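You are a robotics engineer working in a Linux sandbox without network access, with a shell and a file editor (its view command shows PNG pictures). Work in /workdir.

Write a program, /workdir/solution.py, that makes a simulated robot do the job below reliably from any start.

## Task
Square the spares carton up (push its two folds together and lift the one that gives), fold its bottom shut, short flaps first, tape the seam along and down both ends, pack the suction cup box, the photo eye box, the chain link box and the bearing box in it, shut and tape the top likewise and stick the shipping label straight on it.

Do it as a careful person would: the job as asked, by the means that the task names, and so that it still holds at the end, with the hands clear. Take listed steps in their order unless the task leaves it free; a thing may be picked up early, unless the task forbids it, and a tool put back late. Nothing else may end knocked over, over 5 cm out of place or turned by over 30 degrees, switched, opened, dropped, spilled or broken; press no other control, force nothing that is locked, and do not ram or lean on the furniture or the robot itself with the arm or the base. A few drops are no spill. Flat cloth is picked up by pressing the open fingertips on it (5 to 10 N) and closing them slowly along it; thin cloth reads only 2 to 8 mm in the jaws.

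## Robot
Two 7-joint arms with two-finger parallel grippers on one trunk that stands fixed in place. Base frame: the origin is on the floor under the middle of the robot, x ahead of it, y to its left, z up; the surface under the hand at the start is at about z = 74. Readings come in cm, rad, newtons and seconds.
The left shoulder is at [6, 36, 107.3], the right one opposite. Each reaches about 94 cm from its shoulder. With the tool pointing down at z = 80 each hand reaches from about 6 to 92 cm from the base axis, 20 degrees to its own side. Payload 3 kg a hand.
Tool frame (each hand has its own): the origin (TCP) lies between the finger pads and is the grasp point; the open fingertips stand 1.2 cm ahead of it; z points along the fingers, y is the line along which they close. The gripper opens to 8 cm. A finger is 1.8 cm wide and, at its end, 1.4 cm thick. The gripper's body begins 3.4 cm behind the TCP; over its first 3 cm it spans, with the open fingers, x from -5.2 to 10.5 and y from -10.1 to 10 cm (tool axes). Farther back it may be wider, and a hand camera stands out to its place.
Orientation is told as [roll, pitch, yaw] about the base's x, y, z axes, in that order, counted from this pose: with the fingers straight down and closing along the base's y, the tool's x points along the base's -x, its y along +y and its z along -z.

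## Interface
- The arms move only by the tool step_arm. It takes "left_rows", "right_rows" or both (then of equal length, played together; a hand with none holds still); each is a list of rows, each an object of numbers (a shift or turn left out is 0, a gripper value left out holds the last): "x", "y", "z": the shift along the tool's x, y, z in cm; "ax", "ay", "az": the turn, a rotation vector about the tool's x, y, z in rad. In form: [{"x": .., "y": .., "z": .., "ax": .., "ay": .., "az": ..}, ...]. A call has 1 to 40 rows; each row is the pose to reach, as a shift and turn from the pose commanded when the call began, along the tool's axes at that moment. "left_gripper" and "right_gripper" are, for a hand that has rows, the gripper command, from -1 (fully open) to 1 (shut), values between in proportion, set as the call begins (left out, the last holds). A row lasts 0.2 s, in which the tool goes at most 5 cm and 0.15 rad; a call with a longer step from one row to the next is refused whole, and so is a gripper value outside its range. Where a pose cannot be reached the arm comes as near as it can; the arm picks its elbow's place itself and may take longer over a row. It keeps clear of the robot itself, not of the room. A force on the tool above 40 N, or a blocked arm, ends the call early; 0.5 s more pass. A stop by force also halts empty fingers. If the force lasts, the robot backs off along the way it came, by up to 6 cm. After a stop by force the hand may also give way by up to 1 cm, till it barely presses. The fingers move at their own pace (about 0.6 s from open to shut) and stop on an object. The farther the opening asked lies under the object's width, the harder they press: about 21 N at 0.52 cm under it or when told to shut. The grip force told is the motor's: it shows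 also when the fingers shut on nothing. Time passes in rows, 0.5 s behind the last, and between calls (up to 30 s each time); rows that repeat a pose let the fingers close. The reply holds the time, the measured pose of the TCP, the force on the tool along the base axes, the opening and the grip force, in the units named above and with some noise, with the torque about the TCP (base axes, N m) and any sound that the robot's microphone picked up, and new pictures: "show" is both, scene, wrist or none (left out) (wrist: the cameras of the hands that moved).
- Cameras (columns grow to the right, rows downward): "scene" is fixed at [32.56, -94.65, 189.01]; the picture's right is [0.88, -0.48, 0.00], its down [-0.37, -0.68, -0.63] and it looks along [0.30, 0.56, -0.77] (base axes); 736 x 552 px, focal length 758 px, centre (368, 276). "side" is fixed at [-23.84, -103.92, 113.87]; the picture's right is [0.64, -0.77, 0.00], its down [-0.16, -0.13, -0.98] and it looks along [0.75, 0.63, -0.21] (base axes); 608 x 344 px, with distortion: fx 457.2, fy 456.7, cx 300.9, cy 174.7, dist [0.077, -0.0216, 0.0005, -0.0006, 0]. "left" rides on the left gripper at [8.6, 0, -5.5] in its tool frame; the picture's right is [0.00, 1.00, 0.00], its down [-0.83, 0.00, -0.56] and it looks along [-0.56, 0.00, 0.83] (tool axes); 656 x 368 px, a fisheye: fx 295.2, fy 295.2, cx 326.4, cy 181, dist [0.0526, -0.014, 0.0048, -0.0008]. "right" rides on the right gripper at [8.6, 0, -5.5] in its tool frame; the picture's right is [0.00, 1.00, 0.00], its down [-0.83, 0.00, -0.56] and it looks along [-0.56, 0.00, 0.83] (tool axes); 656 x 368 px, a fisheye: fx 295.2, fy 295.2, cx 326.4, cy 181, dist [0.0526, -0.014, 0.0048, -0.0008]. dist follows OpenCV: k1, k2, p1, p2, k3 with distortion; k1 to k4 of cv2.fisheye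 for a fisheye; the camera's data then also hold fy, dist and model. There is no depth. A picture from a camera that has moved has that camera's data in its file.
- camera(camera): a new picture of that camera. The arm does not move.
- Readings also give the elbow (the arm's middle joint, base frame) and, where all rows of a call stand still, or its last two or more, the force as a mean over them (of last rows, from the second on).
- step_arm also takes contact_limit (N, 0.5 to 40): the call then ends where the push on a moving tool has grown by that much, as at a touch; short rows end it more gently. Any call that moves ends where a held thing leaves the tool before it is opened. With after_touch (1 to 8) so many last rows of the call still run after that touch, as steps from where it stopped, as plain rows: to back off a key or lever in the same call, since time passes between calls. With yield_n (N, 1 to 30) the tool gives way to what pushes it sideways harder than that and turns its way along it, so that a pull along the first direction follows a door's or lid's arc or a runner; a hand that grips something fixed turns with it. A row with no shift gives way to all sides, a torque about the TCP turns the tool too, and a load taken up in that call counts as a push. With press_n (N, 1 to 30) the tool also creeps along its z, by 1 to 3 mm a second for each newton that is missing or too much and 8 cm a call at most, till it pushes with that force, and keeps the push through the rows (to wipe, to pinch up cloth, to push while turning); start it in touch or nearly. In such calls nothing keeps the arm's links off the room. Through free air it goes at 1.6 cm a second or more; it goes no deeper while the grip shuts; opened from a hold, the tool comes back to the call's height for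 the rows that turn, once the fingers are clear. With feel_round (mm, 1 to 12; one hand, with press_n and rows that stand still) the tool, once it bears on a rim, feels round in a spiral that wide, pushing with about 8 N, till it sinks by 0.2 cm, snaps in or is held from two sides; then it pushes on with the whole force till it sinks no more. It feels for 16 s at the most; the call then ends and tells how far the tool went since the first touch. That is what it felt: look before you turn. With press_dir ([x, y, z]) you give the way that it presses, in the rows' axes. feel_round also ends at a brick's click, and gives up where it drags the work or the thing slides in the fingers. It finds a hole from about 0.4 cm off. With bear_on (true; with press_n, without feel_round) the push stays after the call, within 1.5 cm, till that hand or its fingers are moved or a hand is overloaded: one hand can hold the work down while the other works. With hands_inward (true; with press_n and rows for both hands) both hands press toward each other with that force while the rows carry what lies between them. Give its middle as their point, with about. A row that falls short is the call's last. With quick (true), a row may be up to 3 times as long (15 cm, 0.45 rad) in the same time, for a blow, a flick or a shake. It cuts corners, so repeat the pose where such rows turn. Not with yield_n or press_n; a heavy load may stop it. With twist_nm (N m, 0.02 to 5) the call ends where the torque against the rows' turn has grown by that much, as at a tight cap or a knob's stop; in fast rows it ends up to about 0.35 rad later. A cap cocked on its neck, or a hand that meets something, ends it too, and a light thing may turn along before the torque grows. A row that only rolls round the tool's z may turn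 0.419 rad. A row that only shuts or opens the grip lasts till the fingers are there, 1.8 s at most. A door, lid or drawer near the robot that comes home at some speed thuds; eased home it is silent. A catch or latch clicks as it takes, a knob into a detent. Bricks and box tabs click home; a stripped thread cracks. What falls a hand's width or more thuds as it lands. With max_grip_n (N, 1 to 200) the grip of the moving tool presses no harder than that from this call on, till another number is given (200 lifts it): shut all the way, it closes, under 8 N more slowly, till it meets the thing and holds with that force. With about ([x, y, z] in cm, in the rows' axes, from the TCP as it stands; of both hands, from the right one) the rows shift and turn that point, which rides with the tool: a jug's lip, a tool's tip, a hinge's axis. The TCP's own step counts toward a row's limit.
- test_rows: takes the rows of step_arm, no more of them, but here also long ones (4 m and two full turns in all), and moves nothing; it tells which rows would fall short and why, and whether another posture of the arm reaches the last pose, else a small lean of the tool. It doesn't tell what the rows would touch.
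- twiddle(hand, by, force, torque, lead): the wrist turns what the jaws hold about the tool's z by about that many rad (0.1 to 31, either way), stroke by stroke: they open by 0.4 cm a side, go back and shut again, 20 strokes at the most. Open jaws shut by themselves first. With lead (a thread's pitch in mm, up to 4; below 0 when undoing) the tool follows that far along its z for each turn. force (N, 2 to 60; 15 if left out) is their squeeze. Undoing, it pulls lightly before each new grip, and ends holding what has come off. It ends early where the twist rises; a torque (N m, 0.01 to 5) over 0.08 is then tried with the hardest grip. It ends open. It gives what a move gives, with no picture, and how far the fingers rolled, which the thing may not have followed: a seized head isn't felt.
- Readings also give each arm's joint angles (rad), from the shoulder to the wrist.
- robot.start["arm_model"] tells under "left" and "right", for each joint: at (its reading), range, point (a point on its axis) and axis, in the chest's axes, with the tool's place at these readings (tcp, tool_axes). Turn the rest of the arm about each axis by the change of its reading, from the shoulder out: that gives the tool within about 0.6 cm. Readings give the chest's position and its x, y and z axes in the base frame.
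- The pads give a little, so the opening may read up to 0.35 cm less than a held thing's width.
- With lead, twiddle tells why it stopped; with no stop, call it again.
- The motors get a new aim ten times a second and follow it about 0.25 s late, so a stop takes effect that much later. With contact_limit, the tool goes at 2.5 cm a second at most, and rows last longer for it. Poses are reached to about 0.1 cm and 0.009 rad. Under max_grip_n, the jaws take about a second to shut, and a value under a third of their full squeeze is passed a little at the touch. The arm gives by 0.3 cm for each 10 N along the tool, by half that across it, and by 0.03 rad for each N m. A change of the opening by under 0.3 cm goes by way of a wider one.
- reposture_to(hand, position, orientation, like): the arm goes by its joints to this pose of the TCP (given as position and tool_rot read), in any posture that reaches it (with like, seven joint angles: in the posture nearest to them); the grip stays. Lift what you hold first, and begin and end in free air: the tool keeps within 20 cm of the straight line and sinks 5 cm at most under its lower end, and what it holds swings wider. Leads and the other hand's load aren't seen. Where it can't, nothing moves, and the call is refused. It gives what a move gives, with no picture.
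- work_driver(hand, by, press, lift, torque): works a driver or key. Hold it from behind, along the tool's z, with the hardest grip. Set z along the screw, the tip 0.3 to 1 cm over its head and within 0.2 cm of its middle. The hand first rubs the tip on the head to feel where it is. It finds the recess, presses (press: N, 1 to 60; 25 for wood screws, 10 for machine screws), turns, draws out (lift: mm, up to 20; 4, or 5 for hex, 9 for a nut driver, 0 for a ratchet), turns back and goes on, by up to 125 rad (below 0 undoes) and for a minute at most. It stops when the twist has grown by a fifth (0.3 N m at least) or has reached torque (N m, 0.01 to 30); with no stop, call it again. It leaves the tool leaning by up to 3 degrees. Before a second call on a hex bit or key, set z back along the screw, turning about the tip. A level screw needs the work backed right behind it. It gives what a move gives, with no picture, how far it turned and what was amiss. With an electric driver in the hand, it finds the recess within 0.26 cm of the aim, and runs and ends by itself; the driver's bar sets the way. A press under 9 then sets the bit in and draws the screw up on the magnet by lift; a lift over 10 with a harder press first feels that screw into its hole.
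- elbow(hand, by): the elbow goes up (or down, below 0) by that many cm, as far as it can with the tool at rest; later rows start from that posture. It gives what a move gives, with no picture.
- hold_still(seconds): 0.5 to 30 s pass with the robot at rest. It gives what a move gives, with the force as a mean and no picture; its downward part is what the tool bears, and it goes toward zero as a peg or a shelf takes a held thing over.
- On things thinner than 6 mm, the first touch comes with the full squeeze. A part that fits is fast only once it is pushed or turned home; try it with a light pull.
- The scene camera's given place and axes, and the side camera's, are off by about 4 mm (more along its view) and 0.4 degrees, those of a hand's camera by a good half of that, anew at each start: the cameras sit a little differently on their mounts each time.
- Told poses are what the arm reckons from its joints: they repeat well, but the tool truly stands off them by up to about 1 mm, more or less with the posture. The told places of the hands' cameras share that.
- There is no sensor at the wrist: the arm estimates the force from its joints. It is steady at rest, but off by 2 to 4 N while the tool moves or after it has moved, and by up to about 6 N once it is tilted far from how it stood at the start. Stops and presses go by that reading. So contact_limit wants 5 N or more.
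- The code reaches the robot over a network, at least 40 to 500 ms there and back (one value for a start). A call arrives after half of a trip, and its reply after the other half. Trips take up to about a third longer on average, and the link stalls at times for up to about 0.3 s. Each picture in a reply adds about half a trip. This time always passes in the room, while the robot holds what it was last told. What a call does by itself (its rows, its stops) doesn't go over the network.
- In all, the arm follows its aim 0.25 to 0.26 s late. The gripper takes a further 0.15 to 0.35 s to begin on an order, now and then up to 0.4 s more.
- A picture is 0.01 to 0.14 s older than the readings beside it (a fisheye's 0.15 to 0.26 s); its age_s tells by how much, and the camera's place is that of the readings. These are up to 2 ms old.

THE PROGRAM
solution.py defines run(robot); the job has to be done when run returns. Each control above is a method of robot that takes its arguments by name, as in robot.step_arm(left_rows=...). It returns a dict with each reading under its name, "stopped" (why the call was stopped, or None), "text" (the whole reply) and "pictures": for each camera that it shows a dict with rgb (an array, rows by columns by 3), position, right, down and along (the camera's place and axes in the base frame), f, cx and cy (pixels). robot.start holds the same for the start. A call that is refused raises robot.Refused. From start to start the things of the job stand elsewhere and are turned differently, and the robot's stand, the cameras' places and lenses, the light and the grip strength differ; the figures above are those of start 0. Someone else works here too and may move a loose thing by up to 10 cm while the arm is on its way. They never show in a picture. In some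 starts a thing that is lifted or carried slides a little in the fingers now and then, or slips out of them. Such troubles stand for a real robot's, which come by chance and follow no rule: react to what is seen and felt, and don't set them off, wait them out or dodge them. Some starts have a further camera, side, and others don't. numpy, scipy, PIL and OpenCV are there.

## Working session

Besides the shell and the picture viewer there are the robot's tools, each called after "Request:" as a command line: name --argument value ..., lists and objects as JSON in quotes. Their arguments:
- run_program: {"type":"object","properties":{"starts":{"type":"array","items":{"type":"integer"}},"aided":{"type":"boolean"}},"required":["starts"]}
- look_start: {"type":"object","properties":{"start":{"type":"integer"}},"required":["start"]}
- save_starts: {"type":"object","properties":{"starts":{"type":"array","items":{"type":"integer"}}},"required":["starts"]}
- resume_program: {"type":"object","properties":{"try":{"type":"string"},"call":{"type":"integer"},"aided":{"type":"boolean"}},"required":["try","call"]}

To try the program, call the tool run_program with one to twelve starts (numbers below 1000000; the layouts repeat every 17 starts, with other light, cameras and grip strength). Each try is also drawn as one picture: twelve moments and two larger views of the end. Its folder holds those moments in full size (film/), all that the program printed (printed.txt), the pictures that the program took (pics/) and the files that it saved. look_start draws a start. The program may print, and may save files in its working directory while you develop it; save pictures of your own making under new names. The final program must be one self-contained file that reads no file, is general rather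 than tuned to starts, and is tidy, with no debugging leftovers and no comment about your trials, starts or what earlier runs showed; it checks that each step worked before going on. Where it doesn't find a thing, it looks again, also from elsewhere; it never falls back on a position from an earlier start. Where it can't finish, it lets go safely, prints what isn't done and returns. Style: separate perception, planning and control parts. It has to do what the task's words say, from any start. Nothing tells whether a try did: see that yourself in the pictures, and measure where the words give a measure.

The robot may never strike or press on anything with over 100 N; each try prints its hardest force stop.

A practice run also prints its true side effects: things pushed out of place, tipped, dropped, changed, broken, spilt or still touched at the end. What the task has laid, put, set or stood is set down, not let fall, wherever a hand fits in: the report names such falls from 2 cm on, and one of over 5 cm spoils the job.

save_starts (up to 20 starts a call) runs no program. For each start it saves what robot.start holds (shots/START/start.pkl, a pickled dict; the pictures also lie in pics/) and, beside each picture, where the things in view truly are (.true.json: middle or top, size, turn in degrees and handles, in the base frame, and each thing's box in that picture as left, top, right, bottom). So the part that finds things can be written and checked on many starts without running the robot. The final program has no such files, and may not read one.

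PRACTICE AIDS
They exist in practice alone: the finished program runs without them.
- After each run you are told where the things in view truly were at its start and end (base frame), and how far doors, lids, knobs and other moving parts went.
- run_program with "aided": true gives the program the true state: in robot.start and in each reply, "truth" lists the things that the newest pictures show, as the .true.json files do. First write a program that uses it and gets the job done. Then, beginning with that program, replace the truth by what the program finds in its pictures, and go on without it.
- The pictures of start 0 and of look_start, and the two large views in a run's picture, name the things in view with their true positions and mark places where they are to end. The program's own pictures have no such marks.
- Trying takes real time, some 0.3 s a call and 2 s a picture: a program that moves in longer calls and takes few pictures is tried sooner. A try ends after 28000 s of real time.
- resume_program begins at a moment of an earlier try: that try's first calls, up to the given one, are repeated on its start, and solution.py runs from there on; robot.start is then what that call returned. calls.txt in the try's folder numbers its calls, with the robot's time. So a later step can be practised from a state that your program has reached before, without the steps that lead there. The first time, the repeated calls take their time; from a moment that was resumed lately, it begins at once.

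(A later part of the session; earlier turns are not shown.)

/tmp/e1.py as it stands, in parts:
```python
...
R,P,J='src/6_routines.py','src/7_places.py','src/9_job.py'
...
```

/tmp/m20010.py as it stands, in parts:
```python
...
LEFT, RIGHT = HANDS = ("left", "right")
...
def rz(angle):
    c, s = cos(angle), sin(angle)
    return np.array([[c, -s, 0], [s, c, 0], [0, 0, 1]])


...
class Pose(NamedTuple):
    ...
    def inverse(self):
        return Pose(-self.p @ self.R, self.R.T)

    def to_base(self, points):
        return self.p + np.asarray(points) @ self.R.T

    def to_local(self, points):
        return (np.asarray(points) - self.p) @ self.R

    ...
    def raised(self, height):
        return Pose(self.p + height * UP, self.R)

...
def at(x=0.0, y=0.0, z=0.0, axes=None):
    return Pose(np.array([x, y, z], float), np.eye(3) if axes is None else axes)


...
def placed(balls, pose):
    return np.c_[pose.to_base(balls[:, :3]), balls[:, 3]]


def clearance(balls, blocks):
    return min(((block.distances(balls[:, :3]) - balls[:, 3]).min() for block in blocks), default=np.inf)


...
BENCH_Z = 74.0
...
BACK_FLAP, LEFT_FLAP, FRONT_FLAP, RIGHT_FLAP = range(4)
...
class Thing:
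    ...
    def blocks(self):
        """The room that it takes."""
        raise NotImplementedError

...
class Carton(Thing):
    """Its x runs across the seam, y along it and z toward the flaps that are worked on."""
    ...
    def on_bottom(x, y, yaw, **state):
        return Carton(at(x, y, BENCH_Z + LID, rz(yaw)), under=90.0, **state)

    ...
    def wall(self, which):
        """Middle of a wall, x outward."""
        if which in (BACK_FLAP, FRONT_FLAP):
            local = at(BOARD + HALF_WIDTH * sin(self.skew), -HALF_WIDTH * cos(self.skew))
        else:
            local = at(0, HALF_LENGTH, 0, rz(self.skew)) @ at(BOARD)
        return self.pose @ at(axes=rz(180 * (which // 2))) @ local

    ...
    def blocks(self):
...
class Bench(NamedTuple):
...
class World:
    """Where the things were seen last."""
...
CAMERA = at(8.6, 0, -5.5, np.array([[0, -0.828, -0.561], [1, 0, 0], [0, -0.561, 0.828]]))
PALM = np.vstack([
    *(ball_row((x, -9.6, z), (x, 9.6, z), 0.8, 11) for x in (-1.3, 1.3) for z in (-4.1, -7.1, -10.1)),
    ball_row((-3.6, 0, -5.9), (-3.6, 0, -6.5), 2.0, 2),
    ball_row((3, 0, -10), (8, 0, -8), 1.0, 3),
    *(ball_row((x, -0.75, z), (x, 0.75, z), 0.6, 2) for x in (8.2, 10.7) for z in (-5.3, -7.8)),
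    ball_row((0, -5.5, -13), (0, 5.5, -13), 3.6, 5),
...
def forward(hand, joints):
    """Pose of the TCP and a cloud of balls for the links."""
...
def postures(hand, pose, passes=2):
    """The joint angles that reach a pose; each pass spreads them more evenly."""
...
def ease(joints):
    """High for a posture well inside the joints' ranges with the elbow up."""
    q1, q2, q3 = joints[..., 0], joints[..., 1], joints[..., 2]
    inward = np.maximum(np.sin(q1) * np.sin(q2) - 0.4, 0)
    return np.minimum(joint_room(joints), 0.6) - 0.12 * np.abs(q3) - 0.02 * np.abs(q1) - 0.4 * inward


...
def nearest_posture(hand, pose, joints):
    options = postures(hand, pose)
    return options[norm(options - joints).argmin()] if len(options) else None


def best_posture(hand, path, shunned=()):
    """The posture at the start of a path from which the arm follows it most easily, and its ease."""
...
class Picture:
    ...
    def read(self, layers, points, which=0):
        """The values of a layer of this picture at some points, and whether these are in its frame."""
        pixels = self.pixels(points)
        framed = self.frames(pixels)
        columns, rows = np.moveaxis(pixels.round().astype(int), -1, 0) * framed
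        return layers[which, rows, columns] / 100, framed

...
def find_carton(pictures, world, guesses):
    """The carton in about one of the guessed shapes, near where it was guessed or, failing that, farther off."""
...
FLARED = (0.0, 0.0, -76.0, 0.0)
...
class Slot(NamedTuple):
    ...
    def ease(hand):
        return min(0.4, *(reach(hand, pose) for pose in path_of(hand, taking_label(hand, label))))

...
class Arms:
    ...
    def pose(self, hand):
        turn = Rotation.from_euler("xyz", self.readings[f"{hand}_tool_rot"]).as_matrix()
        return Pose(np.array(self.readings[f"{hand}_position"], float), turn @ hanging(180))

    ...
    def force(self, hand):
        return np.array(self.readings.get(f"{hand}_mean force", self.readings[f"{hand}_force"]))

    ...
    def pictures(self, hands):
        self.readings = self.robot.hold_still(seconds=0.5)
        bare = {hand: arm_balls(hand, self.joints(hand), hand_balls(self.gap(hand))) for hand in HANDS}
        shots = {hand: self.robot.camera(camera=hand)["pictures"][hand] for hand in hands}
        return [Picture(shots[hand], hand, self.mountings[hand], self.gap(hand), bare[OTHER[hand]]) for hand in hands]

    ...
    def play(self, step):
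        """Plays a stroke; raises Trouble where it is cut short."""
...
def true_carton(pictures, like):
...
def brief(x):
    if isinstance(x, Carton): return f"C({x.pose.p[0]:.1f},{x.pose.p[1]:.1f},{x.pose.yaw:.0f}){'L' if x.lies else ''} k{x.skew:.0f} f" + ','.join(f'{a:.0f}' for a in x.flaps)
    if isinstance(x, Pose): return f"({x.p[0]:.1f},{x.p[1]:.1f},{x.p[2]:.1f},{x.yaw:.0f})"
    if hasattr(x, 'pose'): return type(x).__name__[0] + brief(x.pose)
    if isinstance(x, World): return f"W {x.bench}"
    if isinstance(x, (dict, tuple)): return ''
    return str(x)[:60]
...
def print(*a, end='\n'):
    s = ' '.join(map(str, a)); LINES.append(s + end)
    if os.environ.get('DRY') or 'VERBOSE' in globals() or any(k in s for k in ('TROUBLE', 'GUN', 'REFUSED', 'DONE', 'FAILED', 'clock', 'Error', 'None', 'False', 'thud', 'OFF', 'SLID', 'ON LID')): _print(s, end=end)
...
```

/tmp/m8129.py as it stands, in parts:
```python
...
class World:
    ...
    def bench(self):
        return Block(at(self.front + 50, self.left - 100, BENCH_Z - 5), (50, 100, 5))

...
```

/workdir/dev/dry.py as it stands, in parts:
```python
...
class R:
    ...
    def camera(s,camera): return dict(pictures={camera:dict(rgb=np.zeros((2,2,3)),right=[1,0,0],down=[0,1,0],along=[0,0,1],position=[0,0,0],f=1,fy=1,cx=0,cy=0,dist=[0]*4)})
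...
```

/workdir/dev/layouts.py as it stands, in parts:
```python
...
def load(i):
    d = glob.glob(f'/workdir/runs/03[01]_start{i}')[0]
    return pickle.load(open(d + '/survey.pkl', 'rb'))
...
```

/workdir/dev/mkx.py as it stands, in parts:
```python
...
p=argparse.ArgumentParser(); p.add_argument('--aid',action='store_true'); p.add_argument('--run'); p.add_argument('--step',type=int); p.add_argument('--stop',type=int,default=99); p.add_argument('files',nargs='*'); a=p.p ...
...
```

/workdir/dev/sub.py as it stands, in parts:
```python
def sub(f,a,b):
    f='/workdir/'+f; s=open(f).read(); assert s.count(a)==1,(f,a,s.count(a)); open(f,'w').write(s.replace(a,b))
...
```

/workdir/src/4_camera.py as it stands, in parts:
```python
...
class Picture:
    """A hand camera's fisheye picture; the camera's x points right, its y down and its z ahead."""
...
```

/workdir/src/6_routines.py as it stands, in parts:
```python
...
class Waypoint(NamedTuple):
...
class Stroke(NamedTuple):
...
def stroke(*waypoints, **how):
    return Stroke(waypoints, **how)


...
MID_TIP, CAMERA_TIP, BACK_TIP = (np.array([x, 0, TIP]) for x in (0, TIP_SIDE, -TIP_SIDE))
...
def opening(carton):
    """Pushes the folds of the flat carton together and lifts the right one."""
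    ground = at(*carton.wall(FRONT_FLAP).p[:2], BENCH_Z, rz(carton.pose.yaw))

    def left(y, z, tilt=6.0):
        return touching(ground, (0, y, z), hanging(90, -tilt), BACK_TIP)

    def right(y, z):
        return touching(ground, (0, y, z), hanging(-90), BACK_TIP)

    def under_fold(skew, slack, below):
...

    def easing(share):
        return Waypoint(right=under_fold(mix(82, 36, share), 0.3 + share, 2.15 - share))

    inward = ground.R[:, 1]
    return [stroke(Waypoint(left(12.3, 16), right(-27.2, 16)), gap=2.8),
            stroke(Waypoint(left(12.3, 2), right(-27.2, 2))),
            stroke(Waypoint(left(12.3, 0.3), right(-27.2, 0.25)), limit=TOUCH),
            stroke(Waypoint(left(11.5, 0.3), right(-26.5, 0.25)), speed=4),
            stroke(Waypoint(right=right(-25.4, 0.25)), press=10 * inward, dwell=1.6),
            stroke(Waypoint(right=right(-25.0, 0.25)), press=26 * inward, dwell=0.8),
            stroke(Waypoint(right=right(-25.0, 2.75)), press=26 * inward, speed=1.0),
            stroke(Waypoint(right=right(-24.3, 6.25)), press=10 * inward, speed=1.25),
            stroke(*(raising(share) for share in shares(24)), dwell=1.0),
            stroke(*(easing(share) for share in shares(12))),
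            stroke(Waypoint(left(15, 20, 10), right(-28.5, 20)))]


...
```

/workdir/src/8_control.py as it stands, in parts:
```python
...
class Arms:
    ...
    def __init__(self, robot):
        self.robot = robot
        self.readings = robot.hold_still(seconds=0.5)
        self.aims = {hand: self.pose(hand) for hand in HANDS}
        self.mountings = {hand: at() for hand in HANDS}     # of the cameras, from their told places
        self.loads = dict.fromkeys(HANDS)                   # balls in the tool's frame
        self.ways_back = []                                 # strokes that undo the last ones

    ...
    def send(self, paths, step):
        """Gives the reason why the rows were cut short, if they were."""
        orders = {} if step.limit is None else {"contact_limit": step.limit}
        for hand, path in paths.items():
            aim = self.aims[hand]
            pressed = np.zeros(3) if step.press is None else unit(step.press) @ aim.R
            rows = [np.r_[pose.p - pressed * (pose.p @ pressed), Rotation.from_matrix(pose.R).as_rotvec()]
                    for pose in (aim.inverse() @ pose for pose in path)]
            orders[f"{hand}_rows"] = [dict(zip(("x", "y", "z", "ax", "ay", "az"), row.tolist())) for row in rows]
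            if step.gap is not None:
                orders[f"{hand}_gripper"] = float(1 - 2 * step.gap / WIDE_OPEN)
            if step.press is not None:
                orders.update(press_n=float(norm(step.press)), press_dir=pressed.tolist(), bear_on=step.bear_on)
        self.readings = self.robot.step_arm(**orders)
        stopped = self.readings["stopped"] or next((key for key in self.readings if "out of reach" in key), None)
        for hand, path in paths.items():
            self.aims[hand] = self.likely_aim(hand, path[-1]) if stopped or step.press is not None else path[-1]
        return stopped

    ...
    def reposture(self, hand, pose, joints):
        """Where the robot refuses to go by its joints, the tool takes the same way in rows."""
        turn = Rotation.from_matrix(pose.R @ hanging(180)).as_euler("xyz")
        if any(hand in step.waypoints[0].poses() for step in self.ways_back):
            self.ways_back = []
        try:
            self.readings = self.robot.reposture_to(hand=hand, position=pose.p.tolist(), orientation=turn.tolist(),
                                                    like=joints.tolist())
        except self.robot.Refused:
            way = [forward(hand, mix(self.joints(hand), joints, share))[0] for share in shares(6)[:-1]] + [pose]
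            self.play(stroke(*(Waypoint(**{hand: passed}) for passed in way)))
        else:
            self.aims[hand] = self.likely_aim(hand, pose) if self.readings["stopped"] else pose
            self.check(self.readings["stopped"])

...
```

Request:
resume_program --try "063_start121" --call 133 --aided true

```text
start 121: the program ran to its end; ended at 390 s after 125 calls; force stops 0; side effects: none; picture: runs/068_start121/film.png
truly, at the start (base frame, cm): spares carton middle [73.5, -22.5, 74.2], turned -78.0 degrees; suction cup box middle [62.0, -3.5, 75.8], turned -5.0 degrees; spares carton inside top [69.1, -23.4, 81.8], turned -78.0 degrees; photo eye box middle [69.1, 6.0, 75.5], turned -162.0 degrees; chain link box middle [78.8, -4.2, 75.3], turned -15.0 degrees; bearing box middle [83.1, 5.0, 75.7], turned -12.0 degrees; shipping label middle [90.8, -9.4, 81.5], turned -88.0 degrees; spares carton back bottom flap middle [67.9, -39.0, 75.1], turned to 0.0 degrees (shut 90.0, open 0.0); spares carton front bottom flap middle [64.8, -24.4, 74.2], turned to 0.0 degrees (shut 90.0, open 0.0); spares carton right bottom flap middle [69.0, -42.4, 74.4], turned to -0.0 degrees (shut 90.0, open 0.0); spares carton left bottom flap middle [64.5, -20.8, 74.8], turned to 0.0 degrees (shut 90.0, open 0.0); spares carton back wall middle [76.6, -37.2, 75.1], turned to 178.0 degrees (shut 90.0, open 0.0); spares carton right wall middle [77.3, -40.6, 74.4], turned to 2.0 degrees (shut 90.0, open 0.0); spares carton left wall middle [72.8, -19.1, 74.8], turned to 2.0 degrees (shut 90.0, open 0.0); spares carton back top flap middle [85.3, -35.3, 75.1], turned to 0.0 degrees (shut 90.0, open 0.0); spares carton right top flap middle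 [85.6, -38.9, 74.4], turned to -0.0 degrees (shut 90.0, open 0.0)
truly, at the end (base frame, cm): spares carton middle [64.9, -13.7, 74.2], turned -91.0 degrees; suction cup box middle [64.2, 31.0, 75.8], turned 0.0 degrees; spares carton inside top [60.4, -13.6, 81.8], turned -91.0 degrees; photo eye box middle [83.8, 31.1, 75.5], turned -180.0 degrees; chain link box middle [79.2, 23.5, 75.3], turned 1.0 degrees; bearing box middle [73.1, 31.0, 75.7], turned 0.0 degrees; shipping label middle [90.8, -9.4, 81.5], turned -88.0 degrees; spares carton left wall middle [64.9, -10.2, 74.8], turned to 2.0 degrees (shut 90.0, open 0.0); spares carton right wall middle [64.5, -32.2, 74.4], turned to 2.0 degrees (shut 90.0, open 0.0); spares carton left top flap middle [73.4, -10.4, 74.8], turned to 0.0 degrees (shut 90.0, open 0.0); spares carton left bottom flap middle [56.4, -10.0, 74.8], turned to 0.0 degrees (shut 90.0, open 0.0); spares carton back wall middle [64.5, -28.7, 75.1], turned to 178.0 degrees (shut 90.0, open 0.0); spares carton right bottom flap middle [56.0, -32.0, 74.4], turned to 0.0 degrees (shut 90.0, open 0.0); spares carton right top flap middle [73.0, -32.4, 74.4], turned to -0.0 degrees (shut 90.0, open 0.0); spares carton back bottom flap middle [55.7, -28.5, 75.1], turned to 0.0 degrees (shut 90.0, open 0.0); spares carton front top flap middle [73.7, -13.9, 74.2], turned to 0.0 degrees (shut 90.0, open 0.0)
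truly, parts that move: spares carton back bottom flap turns from 90 (shut) to 0 (open) degrees: 0 at the start, 0 to 0 on the way, 0 at the end; spares carton front bottom flap turns from 90 (shut) to 0 (open) degrees: 0 at the start, 0 to 0.2 on the way, 0.2 at the end; spares carton right bottom flap turns from 90 (shut) to 0 (open) degrees: -0 at the start, -0 to -0 on the way, 0 at the end; spares carton left bottom flap turns from 90 (shut) to 0 (open) degrees: 0 at the start, 0 to 0 on the way, 0 at the end; spares carton back wall turns from 90 (shut) to 0 (open) degrees: 178 at the start, 172.8 to 178 on the way, 178 at the end; spares carton right wall turns from 90 (shut) to 0 (open) degrees: 2 at the start, 2 to 7.2 on the way, 2 at the end; spares carton left wall turns from 90 (shut) to 0 (open) degrees: 2 at the start, 2 to 7.2 on the way, 2 at the end; spares carton back top flap turns from 90 (shut) to 0 (open) degrees: 0 at the start, 0 to 0 on the way, 0 at the end
0 0.25 6 0.15 k2.0: 13/14N:2,0.3 17/19N:2,0.3 21/23N:7,0.0 
0 0.25 6 0.03 k2.0: 12/14N:2,0.3 16/19N:7,0.0 
0 0.25 0 0.05 k2.0: 13/15N:2,0.3 17/19N:2,0.3 21/23N:7,0.0 
0 0.25 12 0.15 k2.0: 12/13N:2,0.3 16/19N:2,0.3 21/23N:2,0.3 25/27N:2,0.3 30/33N:7,0.0 
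0 0.1 6 0.15 k2.0: 12/12N:2,0.3 17/18N:2,0.3 21/23N:2,0.3 25/27N:7,0.0 
0 0.9 6 0.15 k2.0: 12/13N:7,0.0 
0 0.7 6 0.15 k2.0: 12/13N:7,0.0 
0 0.5 6 0.15 k2.0: 11/13N:2,0.3 16/19N:2,0.3 20/23N:7,0.0 
clock 390 calls 125 pics 38 real 296 cpu 2 MB 107
```

```bash
cd /workdir && python3 - <<'E'
exec(open('dev/sub.py').read())
f='src/6_routines.py'
sub(f,'''    """Pushes the folds of the flat carton together and lifts the right one."""
''','''    """Pushes the folds of the flat carton together and lifts the right one; the left fingers rest on the bench."""
''')
sub(f,"stroke(Waypoint(left(11.5, 0.3), right(-26.5, 0.25)), speed=4),","stroke(*(Waypoint(left(11.5, z), right(-26.5, 0.25)) for z in (0.25, 0)), speed=3),")
sub(f,"press=26 * inward, dwell=0.8","press=28 * inward, dwell=0.8")
sub(f,"press=26 * inward, speed=1.0","press=28 * inward, speed=1.0")
E
cat > dev/x_open.py <<'E'

VERBOSE = 1
def walls(job, cam='side'):
    r = job.arms.robot.camera(camera=cam); T = {t['name']: t for t in r.get('truth') or []}
    return ' '.join(f"{n[14]}{t['now']:.0f}" for n, t in T.items() if n.endswith('t wall') and 'now' in t)
def experiment(job):
    arms = job.arms
    carton = true_carton(arms.pictures(HANDS), Carton(at(), 2)); print(brief(carton))
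    ground = at(*carton.wall(FRONT_FLAP).p[:2], BENCH_Z, rz(carton.pose.yaw))
    def tell(k, look):
        print(k, *(f"{h[0]}{ground.to_local(arms.pose(h).to_base(BACK_TIP)).round(2)[1:]} F{arms.force(h).round()[1:]}" for h in HANDS), walls(job) if look else '')
    for k, s in enumerate(opening(carton)):
        try: arms.play(s)
        except Trouble as t: print(str(t)[:90])
        if k > 1: tell(k, k >= 6)
E
python3 dev/mkx.py dev/x_open.py
```

```text
(no output)
```

Request:
resume_program --try "063_start121" --call 133 --aided true

```text
start 121: the program ran to its end; ended at 273 s after 20 calls; force stops 0; side effects: none; picture: runs/069_start121/film.png
truly, at the start (base frame, cm): spares carton middle [73.5, -22.5, 74.2], turned -78.0 degrees; suction cup box middle [62.0, -3.5, 75.8], turned -5.0 degrees; spares carton inside top [69.1, -23.4, 81.8], turned -78.0 degrees; photo eye box middle [69.1, 6.0, 75.5], turned -162.0 degrees; chain link box middle [78.8, -4.2, 75.3], turned -15.0 degrees; bearing box middle [83.1, 5.0, 75.7], turned -12.0 degrees; shipping label middle [90.8, -9.4, 81.5], turned -88.0 degrees; spares carton back bottom flap middle [67.9, -39.0, 75.1], turned to 0.0 degrees (shut 90.0, open 0.0); spares carton front bottom flap middle [64.8, -24.4, 74.2], turned to 0.0 degrees (shut 90.0, open 0.0); spares carton right bottom flap middle [69.0, -42.4, 74.4], turned to -0.0 degrees (shut 90.0, open 0.0); spares carton left bottom flap middle [64.5, -20.8, 74.8], turned to 0.0 degrees (shut 90.0, open 0.0); spares carton back wall middle [76.6, -37.2, 75.1], turned to 178.0 degrees (shut 90.0, open 0.0); spares carton right wall middle [77.3, -40.6, 74.4], turned to 2.0 degrees (shut 90.0, open 0.0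); spares carton left wall middle [72.8, -19.1, 74.8], turned to 2.0 degrees (shut 90.0, open 0.0); spares carton back top flap middle [85.3, -35.3, 75.1], turned to 0.0 degrees (shut 90.0, open 0.0); spares carton right top flap middle [85.6, -38.9, 74.4], turned to -0.0 degrees (shut 90.0, open 0.0)
truly, at the end (base frame, cm): spares carton middle [64.5, -20.3, 74.2], turned -91.0 degrees; suction cup box middle [64.2, 31.0, 75.8], turned 0.0 degrees; spares carton inside top [60.1, -20.2, 81.8], turned -91.0 degrees; photo eye box middle [83.8, 31.1, 75.5], turned -180.0 degrees; chain link box middle [79.2, 23.5, 75.3], turned 1.0 degrees; bearing box middle [73.1, 31.0, 75.7], turned 0.0 degrees; shipping label middle [90.8, -9.4, 81.5], turned -88.0 degrees; spares carton left wall middle [64.6, -15.6, 78.4], turned to 30.9 degrees (shut 90.0, open 0.0); spares carton right wall middle [64.3, -37.9, 78.1], turned to 30.9 degrees (shut 90.0, open 0.0); spares carton back wall middle [64.3, -33.2, 82.3], turned to 149.1 degrees (shut 90.0, open 0.0); spares carton left bottom flap middle [56.1, -15.5, 78.4], turned to 0.0 degrees (shut 90.0, open 0.0); spares carton left top flap middle [73.1, -15.8, 78.4], turned to 0.0 degrees (shut 90.0, open 0.0); spares carton right bottom flap middle [55.8, -37.7, 78.1], turned to 0.0 degrees (shut 90.0, open 0.0); spares carton right top flap middle [72.8, -38.0, 78.1], turned to -0.0 degrees (shut 90.0, open 0.0); spares carton back bottom flap middle [55.5, -33.0, 82.3], turned to 0.0 degrees (shut 90.0, open 0.0); spares carton back top flap middle [73.2, -33.3, 82.3], turned to 0.0 degrees (shut 90.0, open 0.0)
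truly, parts that move: spares carton back bottom flap turns from 90 (shut) to 0 (open) degrees: 0 at the start, 0 to 0 on the way, 0 at the end; spares carton front bottom flap turns from 90 (shut) to 0 (open) degrees: 0 at the start, 0 to 0 on the way, 0 at the end; spares carton right bottom flap turns from 90 (shut) to 0 (open) degrees: -0 at the start, -0 to -0 on the way, 0 at the end; spares carton left bottom flap turns from 90 (shut) to 0 (open) degrees: 0 at the start, 0 to 0 on the way, 0 at the end; spares carton back wall turns from 90 (shut) to 0 (open) degrees: 178 at the start, 95.4 to 178 on the way, 149.1 at the end; spares carton right wall turns from 90 (shut) to 0 (open) degrees: 2 at the start, 2 to 84.6 on the way, 30.9 at the end; spares carton left wall turns from 90 (shut) to 0 (open) degrees: 2 at the start, 2 to 84.6 on the way, 30.9 at the end; spares carton back top flap turns from 90 (shut) to 0 (open) degrees: 0 at the start, 0 to 0 on the way, 0 at the end
C(64.4,-28.3,-1)L k2 f0,0,0,0
2 l[12.33  0.28] F[ 0. -0.] r[-27.17   0.25] F[1. 1.] 
3 l[11.57  0.12] F[3. 2.] r[-26.5    0.25] F[-1. -1.] 
4 l[11.95  0.12] F[5. 4.] r[-24.95   0.27] F[-5. -2.] 
5 l[12.57  0.1 ] F[17.  6.] r[-24.28   0.28] F[-22.  -1.] 
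6 l[12.75  0.1 ] F[23.  6.] r[-23.83   2.88] F[-26.   2.] l12 r12
7 l[12.27  0.09] F[14.  4.] r[-23.79   6.09] F[-9. -1.] l18 r18
8 l[11.79  1.82] F[ 8. -1.] r[-13.2   13.25] F[-7. 11.] r85 l85
9 l[11.55  1.85] F[ 2. -0.] r[-24.03   7.65] F[-0. -2.] l31 r31
10 l[15.05 20.  ] F[-0. -0.] r[-28.3   19.87] F[ 0. -1.] l31 r31
clock 273 calls 20 pics 7 real 60 cpu 1 MB 103
```

View /workdir/runs/063_start117/film.png

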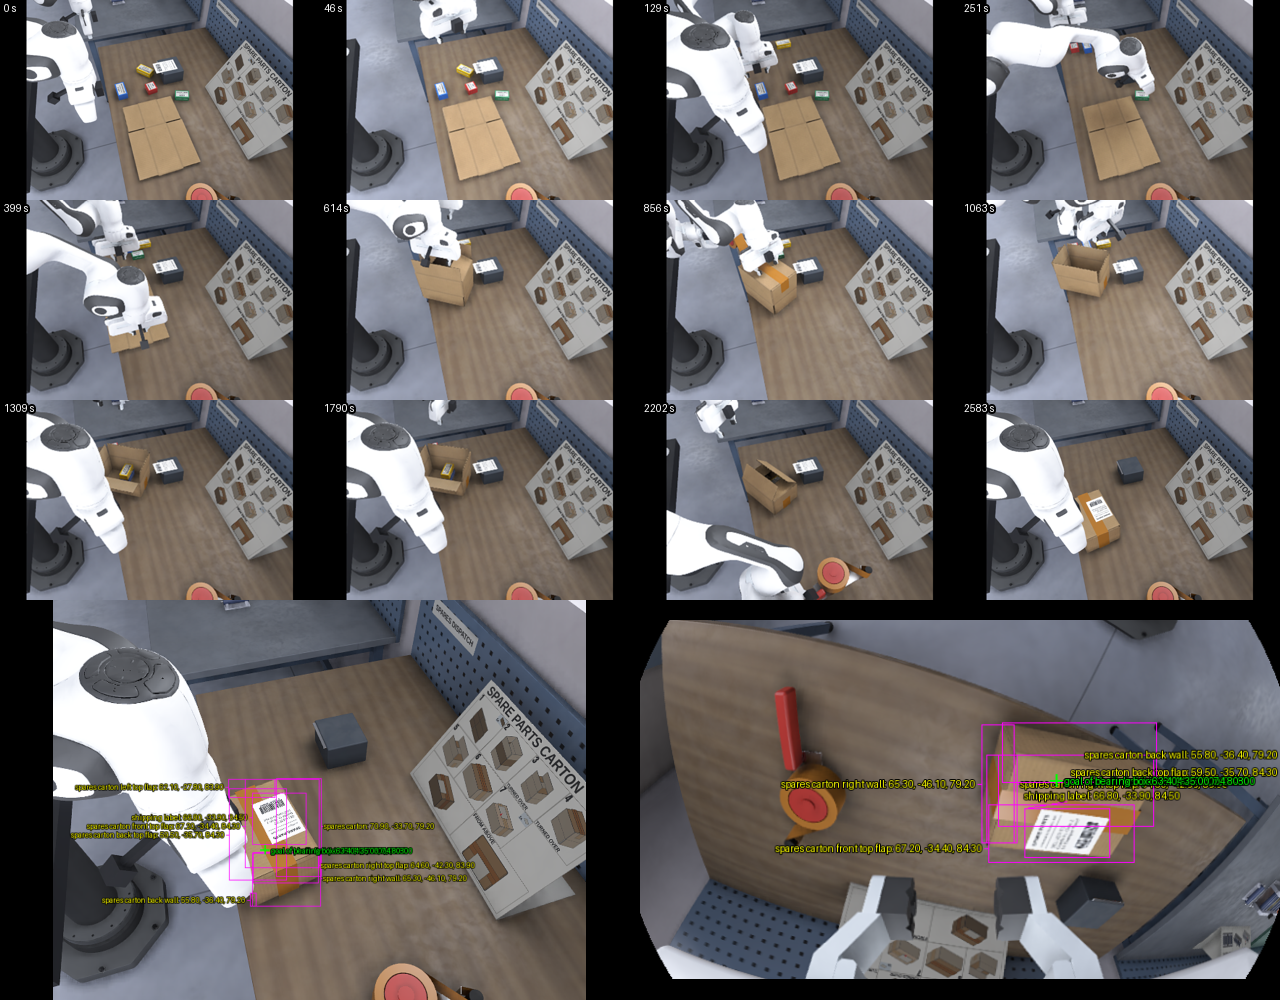

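```bash
cd /workdir && python3 - <<'E'
exec(open('dev/sub.py').read())
f='src/6_routines.py'
sub(f,"right(-25.0, 0.25)), press=28","right(-24.3, 0.25)), press=28")
sub(f,"right(-25.0, 2.75)), press=28","right(-24.1, 2.75)), press=28")
sub(f,"right(-24.3, 6.25)), press=10","right(-23.7, 6.25)), press=10")
E
sed -n '/^def joint_room/,$p' src/3_arm.py; sed -n '/^def forward/,/^def solutions/p' src/3_arm.py; awk '$2>1335 && $2<1420' runs/063_start117/calls.txt | tr '\n' ';' | sed -e 's/ s / /g' -e 's/reposture_to/R/g;s/step_arm/S/g;s/hold_still/H/g;s/camera/C/g'; python3 - <<'E'
import glob,json,numpy as np
for f in sorted(glob.glob('/workdir/runs/063_start117/pics/*.json'),key=lambda f:int(f.split('/')[-1].split('_')[0])):
    n=int(f.split('/')[-1].split('_')[0])
    if 700<n<800:
        d=json.load(open(f)); print(f.split('/')[-1][:5],np.round(d['position']),np.round(d['along'],1),end='; ')
print(d.keys())
E
```

```text
def joint_room(joints):
    return np.minimum(joints - JOINT_MIN, JOINT_MAX - joints).min(-1)


def ease(joints):
    """High for a posture well inside the joints' ranges with the elbow up."""
    q1, q2, q3 = joints[..., 0], joints[..., 1], joints[..., 2]
    inward = np.maximum(np.sin(q1) * np.sin(q2) - 0.4, 0)
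    return np.minimum(joint_room(joints), 0.6) - 0.12 * np.abs(q3) - 0.02 * np.abs(q1) - 0.4 * inward


def reach(hand, pose):
    """How far inside their ranges the joints can be at a pose."""
    return joint_room(postures(hand, pose, passes=0)).max(initial=-1.0)


def nearest_posture(hand, pose, joints):
    options = postures(hand, pose)
    return options[norm(options - joints).argmin()] if len(options) else None


def best_posture(hand, path, shunned=()):
    """The posture at the start of a path from which the arm follows it most easily, and its ease."""
    starts = postures(hand, path[0])[::2]
    starts = starts[np.argsort(-ease(starts))[:60]]
    joints, worst = starts, ease(starts)
    for pose in (start.toward(end, share) for start, end in zip(path, path[1:])
                 for share in shares(max(start.distance(end) / 8, start.angle(end) / 12))):
        options = postures(hand, pose)
        if not len(options) or not len(joints):
            return None, -np.inf
        steps = cdist(joints, options)
        joints = options[(steps ** 2 + np.maximum(0.45 - joint_room(options), 0) ** 2).argmin(1)]
        worst = np.where(steps.min(1) > 0.9, -np.inf, np.minimum(worst, ease(joints)))
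    if not len(starts) or worst.max() == -np.inf:
        return None, -np.inf
    best = (worst + 0.2 * ease(starts) - sum(0.3 * (norm(starts - other) < 0.7) for other in shunned)).argmax()
    return starts[best], worst[best]
def forward(hand, joints):
    """Pose of the TCP and a cloud of balls for the links."""
    angles = np.degrees(joints)
    axes = rz(angles[0]) @ ry(angles[1]) @ rz(angles[2])
    upper = SHOULDER + UPPER_ARM * axes[:, 2]
    elbow = upper + ELBOW_CRANK * axes[:, 0]
    axes = axes @ ry(angles[3])
    fore = elbow - ELBOW_CRANK * axes[:, 0]
    wrist = fore + FOREARM * axes[:, 2]
    axes, mirror = axes @ rz(angles[4]) @ ry(angles[5]), MIRROR[hand]
    tcp = wrist - WRIST_CRANK * axes[:, 0] + HAND_LENGTH * axes[:, 2]
    bracket = wrist + 7.8 * axes[:, 1]
    links = np.vstack([ball_row(SHOULDER, upper, 7.0, 4), ball_row(elbow, wrist, 6.8, 8),
                       ball_row(bracket, mix(bracket, fore, 0.3), 5.2, 3)])
    return Pose(mirror @ tcp, mirror @ axes @ rz(angles[6]) @ mirror), placed(links, at(axes=mirror))


def solutions(hand, pose, q7):
644 1335.7 R;645 1336.6 S;646 1337.9 H;647 1338.1 C;648 1340.1 S;649 1341.1 S;650 1342.2 S;651 1343.8 S;652 1346.0 S;653 1347.1 S;654 1350.3 S;655 1351.8 S;656 1353.3 S;657 1355.7 S;658 1358.0 R;659 1360.0 R;660 1362.1 R;661 1363.3 H;662 1363.5 C;663 1367.3 R;664 1369.2 R;665 1371.1 R;666 1374.0 R;667 1375.8 R;668 1377.1 H;669 1377.3 C;670 1381.1 R;671 1383.7 R;672 1385.5 R;673 1387.3 R;674 1388.5 H;675 1388.9 C;676 1390.9 R;677 1392.5 R;678 1393.8 H;679 1394.0 C;680 1396.4 R;681 1398.4 R;682 1400.4 R;683 1403.5 R;684 1404.8 H;685 1405.0 C;686 1407.1 R;687 1408.4 H;688 1408.6 C;689 1415.6 R;690 1418.1 R;705_l [76. 14. 96.] [ 0.  -0.3 -1. ]; 720_l [ 62. -11. 115.] [ 0.2  0.3 -0.9]; 727_r [ 76. -14. 113.]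 [-0.4  0.3 -0.9]; 734_l [ 56.  12. 119.] [ 0.5 -0.  -0.9]; 738_l [ 61.  -5. 119.] [ 0.3  0.4 -0.9]; 744_r [ 62. -56. 119.] [ 0.5 -0.  -0.9]; 747_r [ 56. -30. 119.] [ 0.5 -0.  -0.9]; 753_l [76. 14. 96.] [ 0.  -0.3 -1. ]; 768_l [ 63. -11. 115.] [ 0.2  0.3 -1. ]; 776_r [ 76. -14. 113.] [-0.4  0.3 -0.9]; 782_l [ 56.  12. 119.] [ 0.5 -0.  -0.9]; 786_l [ 61.  -5. 119.] [ 0.3  0.4 -0.9]; 792_r [ 62. -56. 119.] [ 0.5 -0.  -0.9]; 795_r [ 56. -30. 119.] [ 0.5  0.  -0.9]; dict_keys(['position', 'right', 'down', 'along', 'f', 'cx', 'cy', 'fy', 'dist', 'model', 'age_s'])
```

```bash
cd /workdir && export OMP_NUM_THREADS=1; python3 dev/dry.py 15 2>&1 | cut -c1-150 | tail -12; cat dev/dry.py | head -90
```

```text
== start 15
    !! roll:2706 m0.06(rq7) err0.0 dq0.02 apart31.3 links12.6
    !! feel:54 m0.06(rq7) err0.0 dq0.01 apart29.8 links12.6
    !! roll:2706 m0.08(rq7) err0.0 dq0.01 apart29.8 links12.6
    !! roll:2706 m0.12(rq7) err0.0 dq0.14 apart9.4 links12.6
label clearance 3.5 left C(63.0,-35.0,10) k90 f90,90,90,90
label clearance 3.5 left C(63.0,-35.0,10) k90 f90,90,90,90
DONE clock 1357 calls 848 pics 110 real 67 cpu 67 MB 106
"""dry run of the whole job on an ideal world with a kinematic robot"""
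import sys, os; os.environ['DRY']='1'; ARGS=sys.argv[1:]; __name__='x'
exec(open('/workdir/dev/plan17.py').read())
import fake
exec(open('/workdir/dev/log.py').read())
class R:
    class Refused(Exception): pass
    def __init__(s):
        s.q={LEFT:np.array([.18,.25,.1,1.75,-.03,1.15,.29]),RIGHT:np.array([-.03,-.06,.01,2.39,0,.81,-.02])}; s.t=0; s.gap={h:8. for h in HANDS}
        s.cmd={h:forward(h,s.q[h])[0] for h in HANDS}; s.start=s.reply()
    def reply(s):
        r=dict(clock=s.t,stopped=None)
        for h in HANDS: r.update({h+'_position':s.cmd[h].p,h+'_tool_rot':Rotation.from_matrix(s.cmd[h].R@hanging(180)).as_euler('xyz'),h+'_force':[0,0,0],h+'_finger_gap':s.gap[h],h+'_joint angles':s.q[h]})
        return r
    def hold_still(s,seconds): s.t+=seconds; return s.reply()
    def camera(s,camera): return dict(pictures={camera:dict(rgb=np.zeros((2,2,3)),right=[1,0,0],down=[0,1,0],along=[0,0,1],position=[0,0,0],f=1,fy=1,cx=0,cy=0,dist=[0]*4)})
    def reposture_to(s,hand,position,orientation,like):
        s.cmd[hand]=Pose(np.array(position),Rotation.from_euler('xyz',orientation).as_matrix()@hanging(180)); s.q[hand]=np.array(like); s.t+=2; return s.reply()
    def elbow(s,hand,by):
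        o=postures(hand,s.cmd[hand],300); s.q[hand]=o[norm(o-[-1.18,1.3,1.67,2.14,-1.87,.81,-2.51]).argmin()]; return s.reply()
    def step_arm(s,**kw):
        hs=[h for h in HANDS if h+'_rows' in kw]; c0=dict(s.cmd); m=[9,'']; err=0; dq=0; ap=99; cl=99; last=dict(c0)
        for h in hs:
            if h+'_gripper' in kw: s.gap[h]=max((1-kw[h+'_gripper'])*4,HOLDS[0] or 0)
        w=JOB.world
        for i in range(len(kw[hs[0]+'_rows'])):
            s.t+=.2
            for h in hs:
                r=kw[h+'_rows'][i]; P=c0[h]@at(r['x'],r['y'],r['z'],Rotation.from_rotvec([r['ax'],r['ay'],r['az']]).as_matrix()); M=MIRROR[h]
                assert P.distance(last[h])<5 and P.angle(last[h])<8.5; last[h]=P
                q,e=fake.ik(s.q[h],M@P.p,M@P.R@M); dq=max(dq,np.abs(q-s.q[h]).max()); s.q[h]=q; s.cmd[h]=P; err=max(err,e*30)
                room=np.minimum(q-JOINT_MIN,JOINT_MAX-q)
                if room.min()<m[0]: m=[room.min(),f'{h[0]}q{room.argmin()+1}']
            if i%3==0 or i==len(kw[hs[0]+'_rows'])-1:
                B={h:arm_balls(h,s.q[h],hand_balls(s.gap[h])) for h in HANDS}; ap=min(ap,distance_between(*B.values()))
                if w: cl=min(cl,clearance(np.vstack([forward(h,s.q[h])[1] for h in HANDS]),w.obstacles(without=[w.carton] if STEP<5 else [])))
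        if 'press_n' in kw:
            for h in hs: s.cmd[h]=GOAL[0].poses()[h]
        s.t+=.7
        if m[0]<.15 or err>.1 or dq>.5 or ap<-.6 or cl<-.4: print(f'    !! {ROUTINE[0]} m{m[0]:.2f}({m[1]}) err{err:.1f} dq{dq:.2f} apart{ap:.1f} links{cl:.1f}')
        return s.reply()
HOLDS=[None]; GOAL=[None]; ROUTINE=['']; NAMES={}
_stroke=stroke
def stroke(*a,**k):
    s=_stroke(*a,**k); f=sys._getframe(1); NAMES[id(s)]=f'{f.f_code.co_name}:{f.f_lineno}'; return s
_play=Arms.play
def play(self,step):
    HOLDS[0]=step.holds; GOAL[0]=step.waypoints[-1]; ROUTINE[0]=NAMES.get(id(step)); a=dict(self.aims); _play(self,step)
    l=step.waypoints[-1].load
    if isinstance(l,Box): TRUE.boxes[[s for s in SPARES if sorted(s.size)==sorted(l.size)][0]]=l
    if ROUTINE[0].startswith('sliding') and step.press is not None:
        (h,p),=step.waypoints[-1].poses().items(); s=min(SPARES,key=lambda s:TRUE.boxes[s].pose.distance(a[h])); TRUE.boxes[s]=replace(TRUE.boxes[s],pose=TRUE.boxes[s].pose.moved(*(p.p-a[h].p)[:2]))
Arms.play=play
def feel(self,waypoints,*a): self.play(stroke(*waypoints[:9])); return 8
Arms.feel=feel
def calibrated(p,w): return {h:at() for h in HANDS},w
def find_world(p): return replace(TRUE,boxes=dict(TRUE.boxes))
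def find_carton(p,w,g): return g[0]
def track_carton(p,c,a): return c
def find_box(p,w,s): b=TRUE.boxes[s]; return replace(b,pose=at(*b.pose.p[:2],74+b.size[2]/2,b.pose.R))
def find_gun(p,w): return TRUE.gun
def find_feeder(p,w):
    h=label_hand(w.feeder); c=clearance(np.vstack([placed(hand_balls(2),x) for x in path_of(h,taking_label(h,w.feeder))]),w.carton.blocks())
    if c<5: print('label clearance',round(c,1),h,brief(w.carton))
    return TRUE.feeder
def find_label(p,place): return Label(place)
def find_held(p,t,tool): return t
def is_taped(p,c): return True
def find_packed(p,c,s): b=TRUE.boxes[s]; return replace(b,pose=c.pose.inverse()@b.pose@at(z=-(1.2 if s in (SUCTION_CUPS,CHAIN_LINKS) else .2)))
_go=Job.go
def go(self,paths,postures=None):
    for h,p in paths.items():
        q,e=best_posture(h,p)
        if e<0.0 and postures is None: print('    ?? ease',h,round(e,2),sys._getframe(2).f_code.co_name,brief(self.world.carton),' '.join(f'{reach(h,x):.1f}' for x in p)); 
        if q is None and postures is None: print(' '.join(f'{a.distance(b):.0f}/{a.angle(b):.0f}' for a,b in zip(p,p[1:]))); raise SystemError
    return _go(self,paths,postures)
Job.go=go
def logged(n): pass
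def print(*a,**k):
    if not (isinstance(a[0],str) and a[0][0].isdigit() and a[0].endswith(']')): _print(*a,**k,flush=True)
if os.environ.get('XFILE'): exec(open(os.environ['XFILE']).read())
for i in map(int,ARGS):
    TRUE=world_of(i); print('== start',i); run(R())
```

```bash
cd /workdir && python3 - <<'E'
import cv2, numpy as np
d='runs/063_start117/'
a=[cv2.imread(d+'pics/'+n)[::-1,::-1] for n in ('753_left.png','734_left.png')]
cv2.imwrite('pics/m.png',np.hstack(a))
E
```

```text
(no output)
```

View /workdir/pics/m.png

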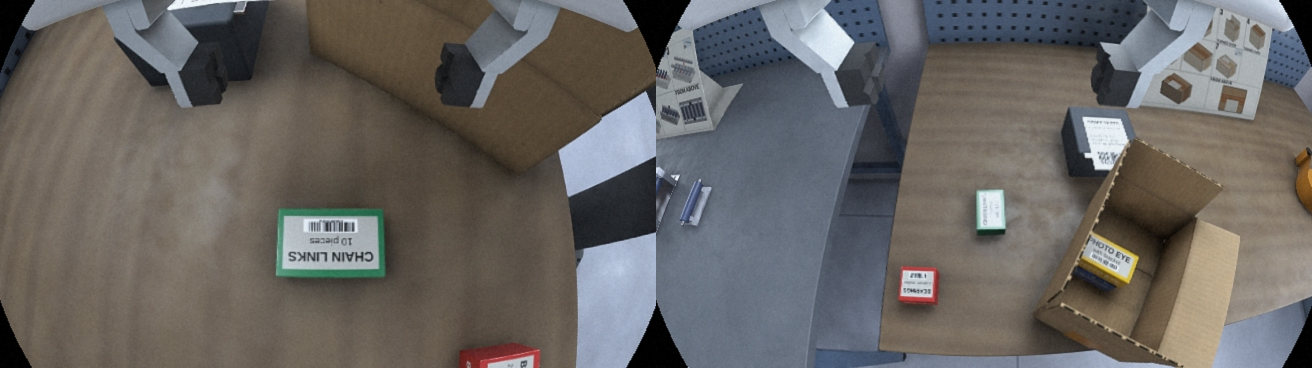

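```bash
cd /workdir && export OMP_NUM_THREADS=1; sed -n 1,26p src/4_camera.py | tail -22; cat > dev/runpics.py <<'E'
exec(open('/workdir/dev/logs.py').read())
import json
def pic(run,name,gap=4.0):
    d=glob.glob(f'/workdir/runs/{run}*')[0]+'/pics/'; f=glob.glob(d+name+'*.json')[0]; j=json.load(open(f)); j['rgb']=cv2.imread(f[:-4]+'png')[...,::-1].copy()
    hand='left' if 'left' in f else 'right'
    return Picture(j,hand,at(),gap,np.array([[0,0,300,1.]]))
def tool_of(p): return p.told@CAMERA.inverse()
def picnames(run): return sorted((f.split('/')[-1][:-5] for f in glob.glob(glob.glob(f'/workdir/runs/{run}*')[0]+'/pics/*.json')),key=lambda n:int(n.split('_')[0]))
E
python3 - <<'E'
exec(open('/workdir/dev/runpics.py').read())
r='063_start117'; P=[pic(r,n) for n in ('734','738','727','720')]
w=World(Bench(54,30)); c=find_carton(P,w,[Carton.on_bottom(63,-7,57,flaps=FLARED)]); print(brief(c))
T=tool_of(pic(r,'753')); G=T@at(z=12); print(G.p,G.heading,G.R[:,2])
q0,e=best_posture(LEFT,[T,G,G.raised(20)]); print(q0,e, clearance(forward(LEFT,nearest_posture(LEFT,G,q0))[1],c.blocks()))
Q=postures(LEFT,G,passes=0)
for q in Q[np.argsort(-ease(Q))][:12]: print(q,round(ease(q),2),round(clearance(forward(LEFT,q)[1],c.blocks()),1))
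print(clearance(placed(PALM,G),c.blocks()))
E
```

```text
DIRECTIONS = 12


def edge_filter(angle):
    rows, columns = np.mgrid[-6:7, -6:7]
    across, along = columns * cos(angle) + rows * sin(angle), rows * cos(angle) - columns * sin(angle)
    kernel = across * np.exp(-across ** 2 / 1.6 - along ** 2 / 16)
    return 2 * kernel / np.abs(kernel).sum()


class Picture:
    """A hand camera's fisheye picture; the camera's x points right, its y down and its z ahead."""

    def __init__(self, data, hand, mounting, gap, other_arm):
        self.hand, self.rgb, self.gap, self.other_arm = hand, np.asarray(data["rgb"], np.uint8), gap, other_arm
        axes = np.column_stack([data["right"], data["down"], data["along"]])
        self.told = Pose(np.array(data["position"], float), Rotation.from_matrix(axes).as_matrix())
        self.pose = self.told @ mounting
        self.focal, self.centre = np.array([data["f"], data["fy"]]), np.array([data["cx"], data["cy"]])
        self.bend = [*data["dist"][::-1], 1.0]

    def pixels(self, points):
C(65.5,-7.2,57) k90 f-1,-5,-79,-4
[76.35 10.37 76.46] 91.65616417691197 [-0.01  0.29 -0.96]
[ 0.45  1.05 -0.    0.9  -0.26  1.34 -1.01] 0.4231704338784822 -1.149295859584595
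[ 0.43  1.16 -0.03  1.01 -0.26  1.12 -1.  ] 0.53 -1.2
[ 0.35  1.16  0.09  1.   -0.39  1.14 -0.95] 0.51 -1.0
[ 0.5   1.16 -0.16  1.01 -0.13  1.11 -1.05] 0.5 -1.3
[ 0.28  1.18  0.23  0.99 -0.53  1.17 -0.91] 0.49 -0.8
[ 0.56  1.18 -0.27  1.01 -0.01  1.1  -1.1 ] 0.46 -1.5
[ 0.19  1.21  0.39  0.98 -0.68  1.21 -0.86] 0.46 -0.6
[ 0.63  1.2  -0.39  1.01  0.12  1.11 -1.15] 0.41 -1.5
[ 0.11  1.25  0.57  0.97 -0.86  1.27 -0.81] 0.4 -0.3
[ 0.69  1.23 -0.5   1.01  0.24  1.12 -1.19] 0.35 -1.6
[ 0.01  1.34  0.82  0.95 -1.11  1.36 -0.76] 0.29 0.0
[ 0.75  1.26 -0.62  1.    0.37  1.14 -1.24] 0.28 -1.6
[ 0.8   1.31 -0.74  0.99  0.51  1.16 -1.29] 0.19 -1.6
2.9427470694044753
```

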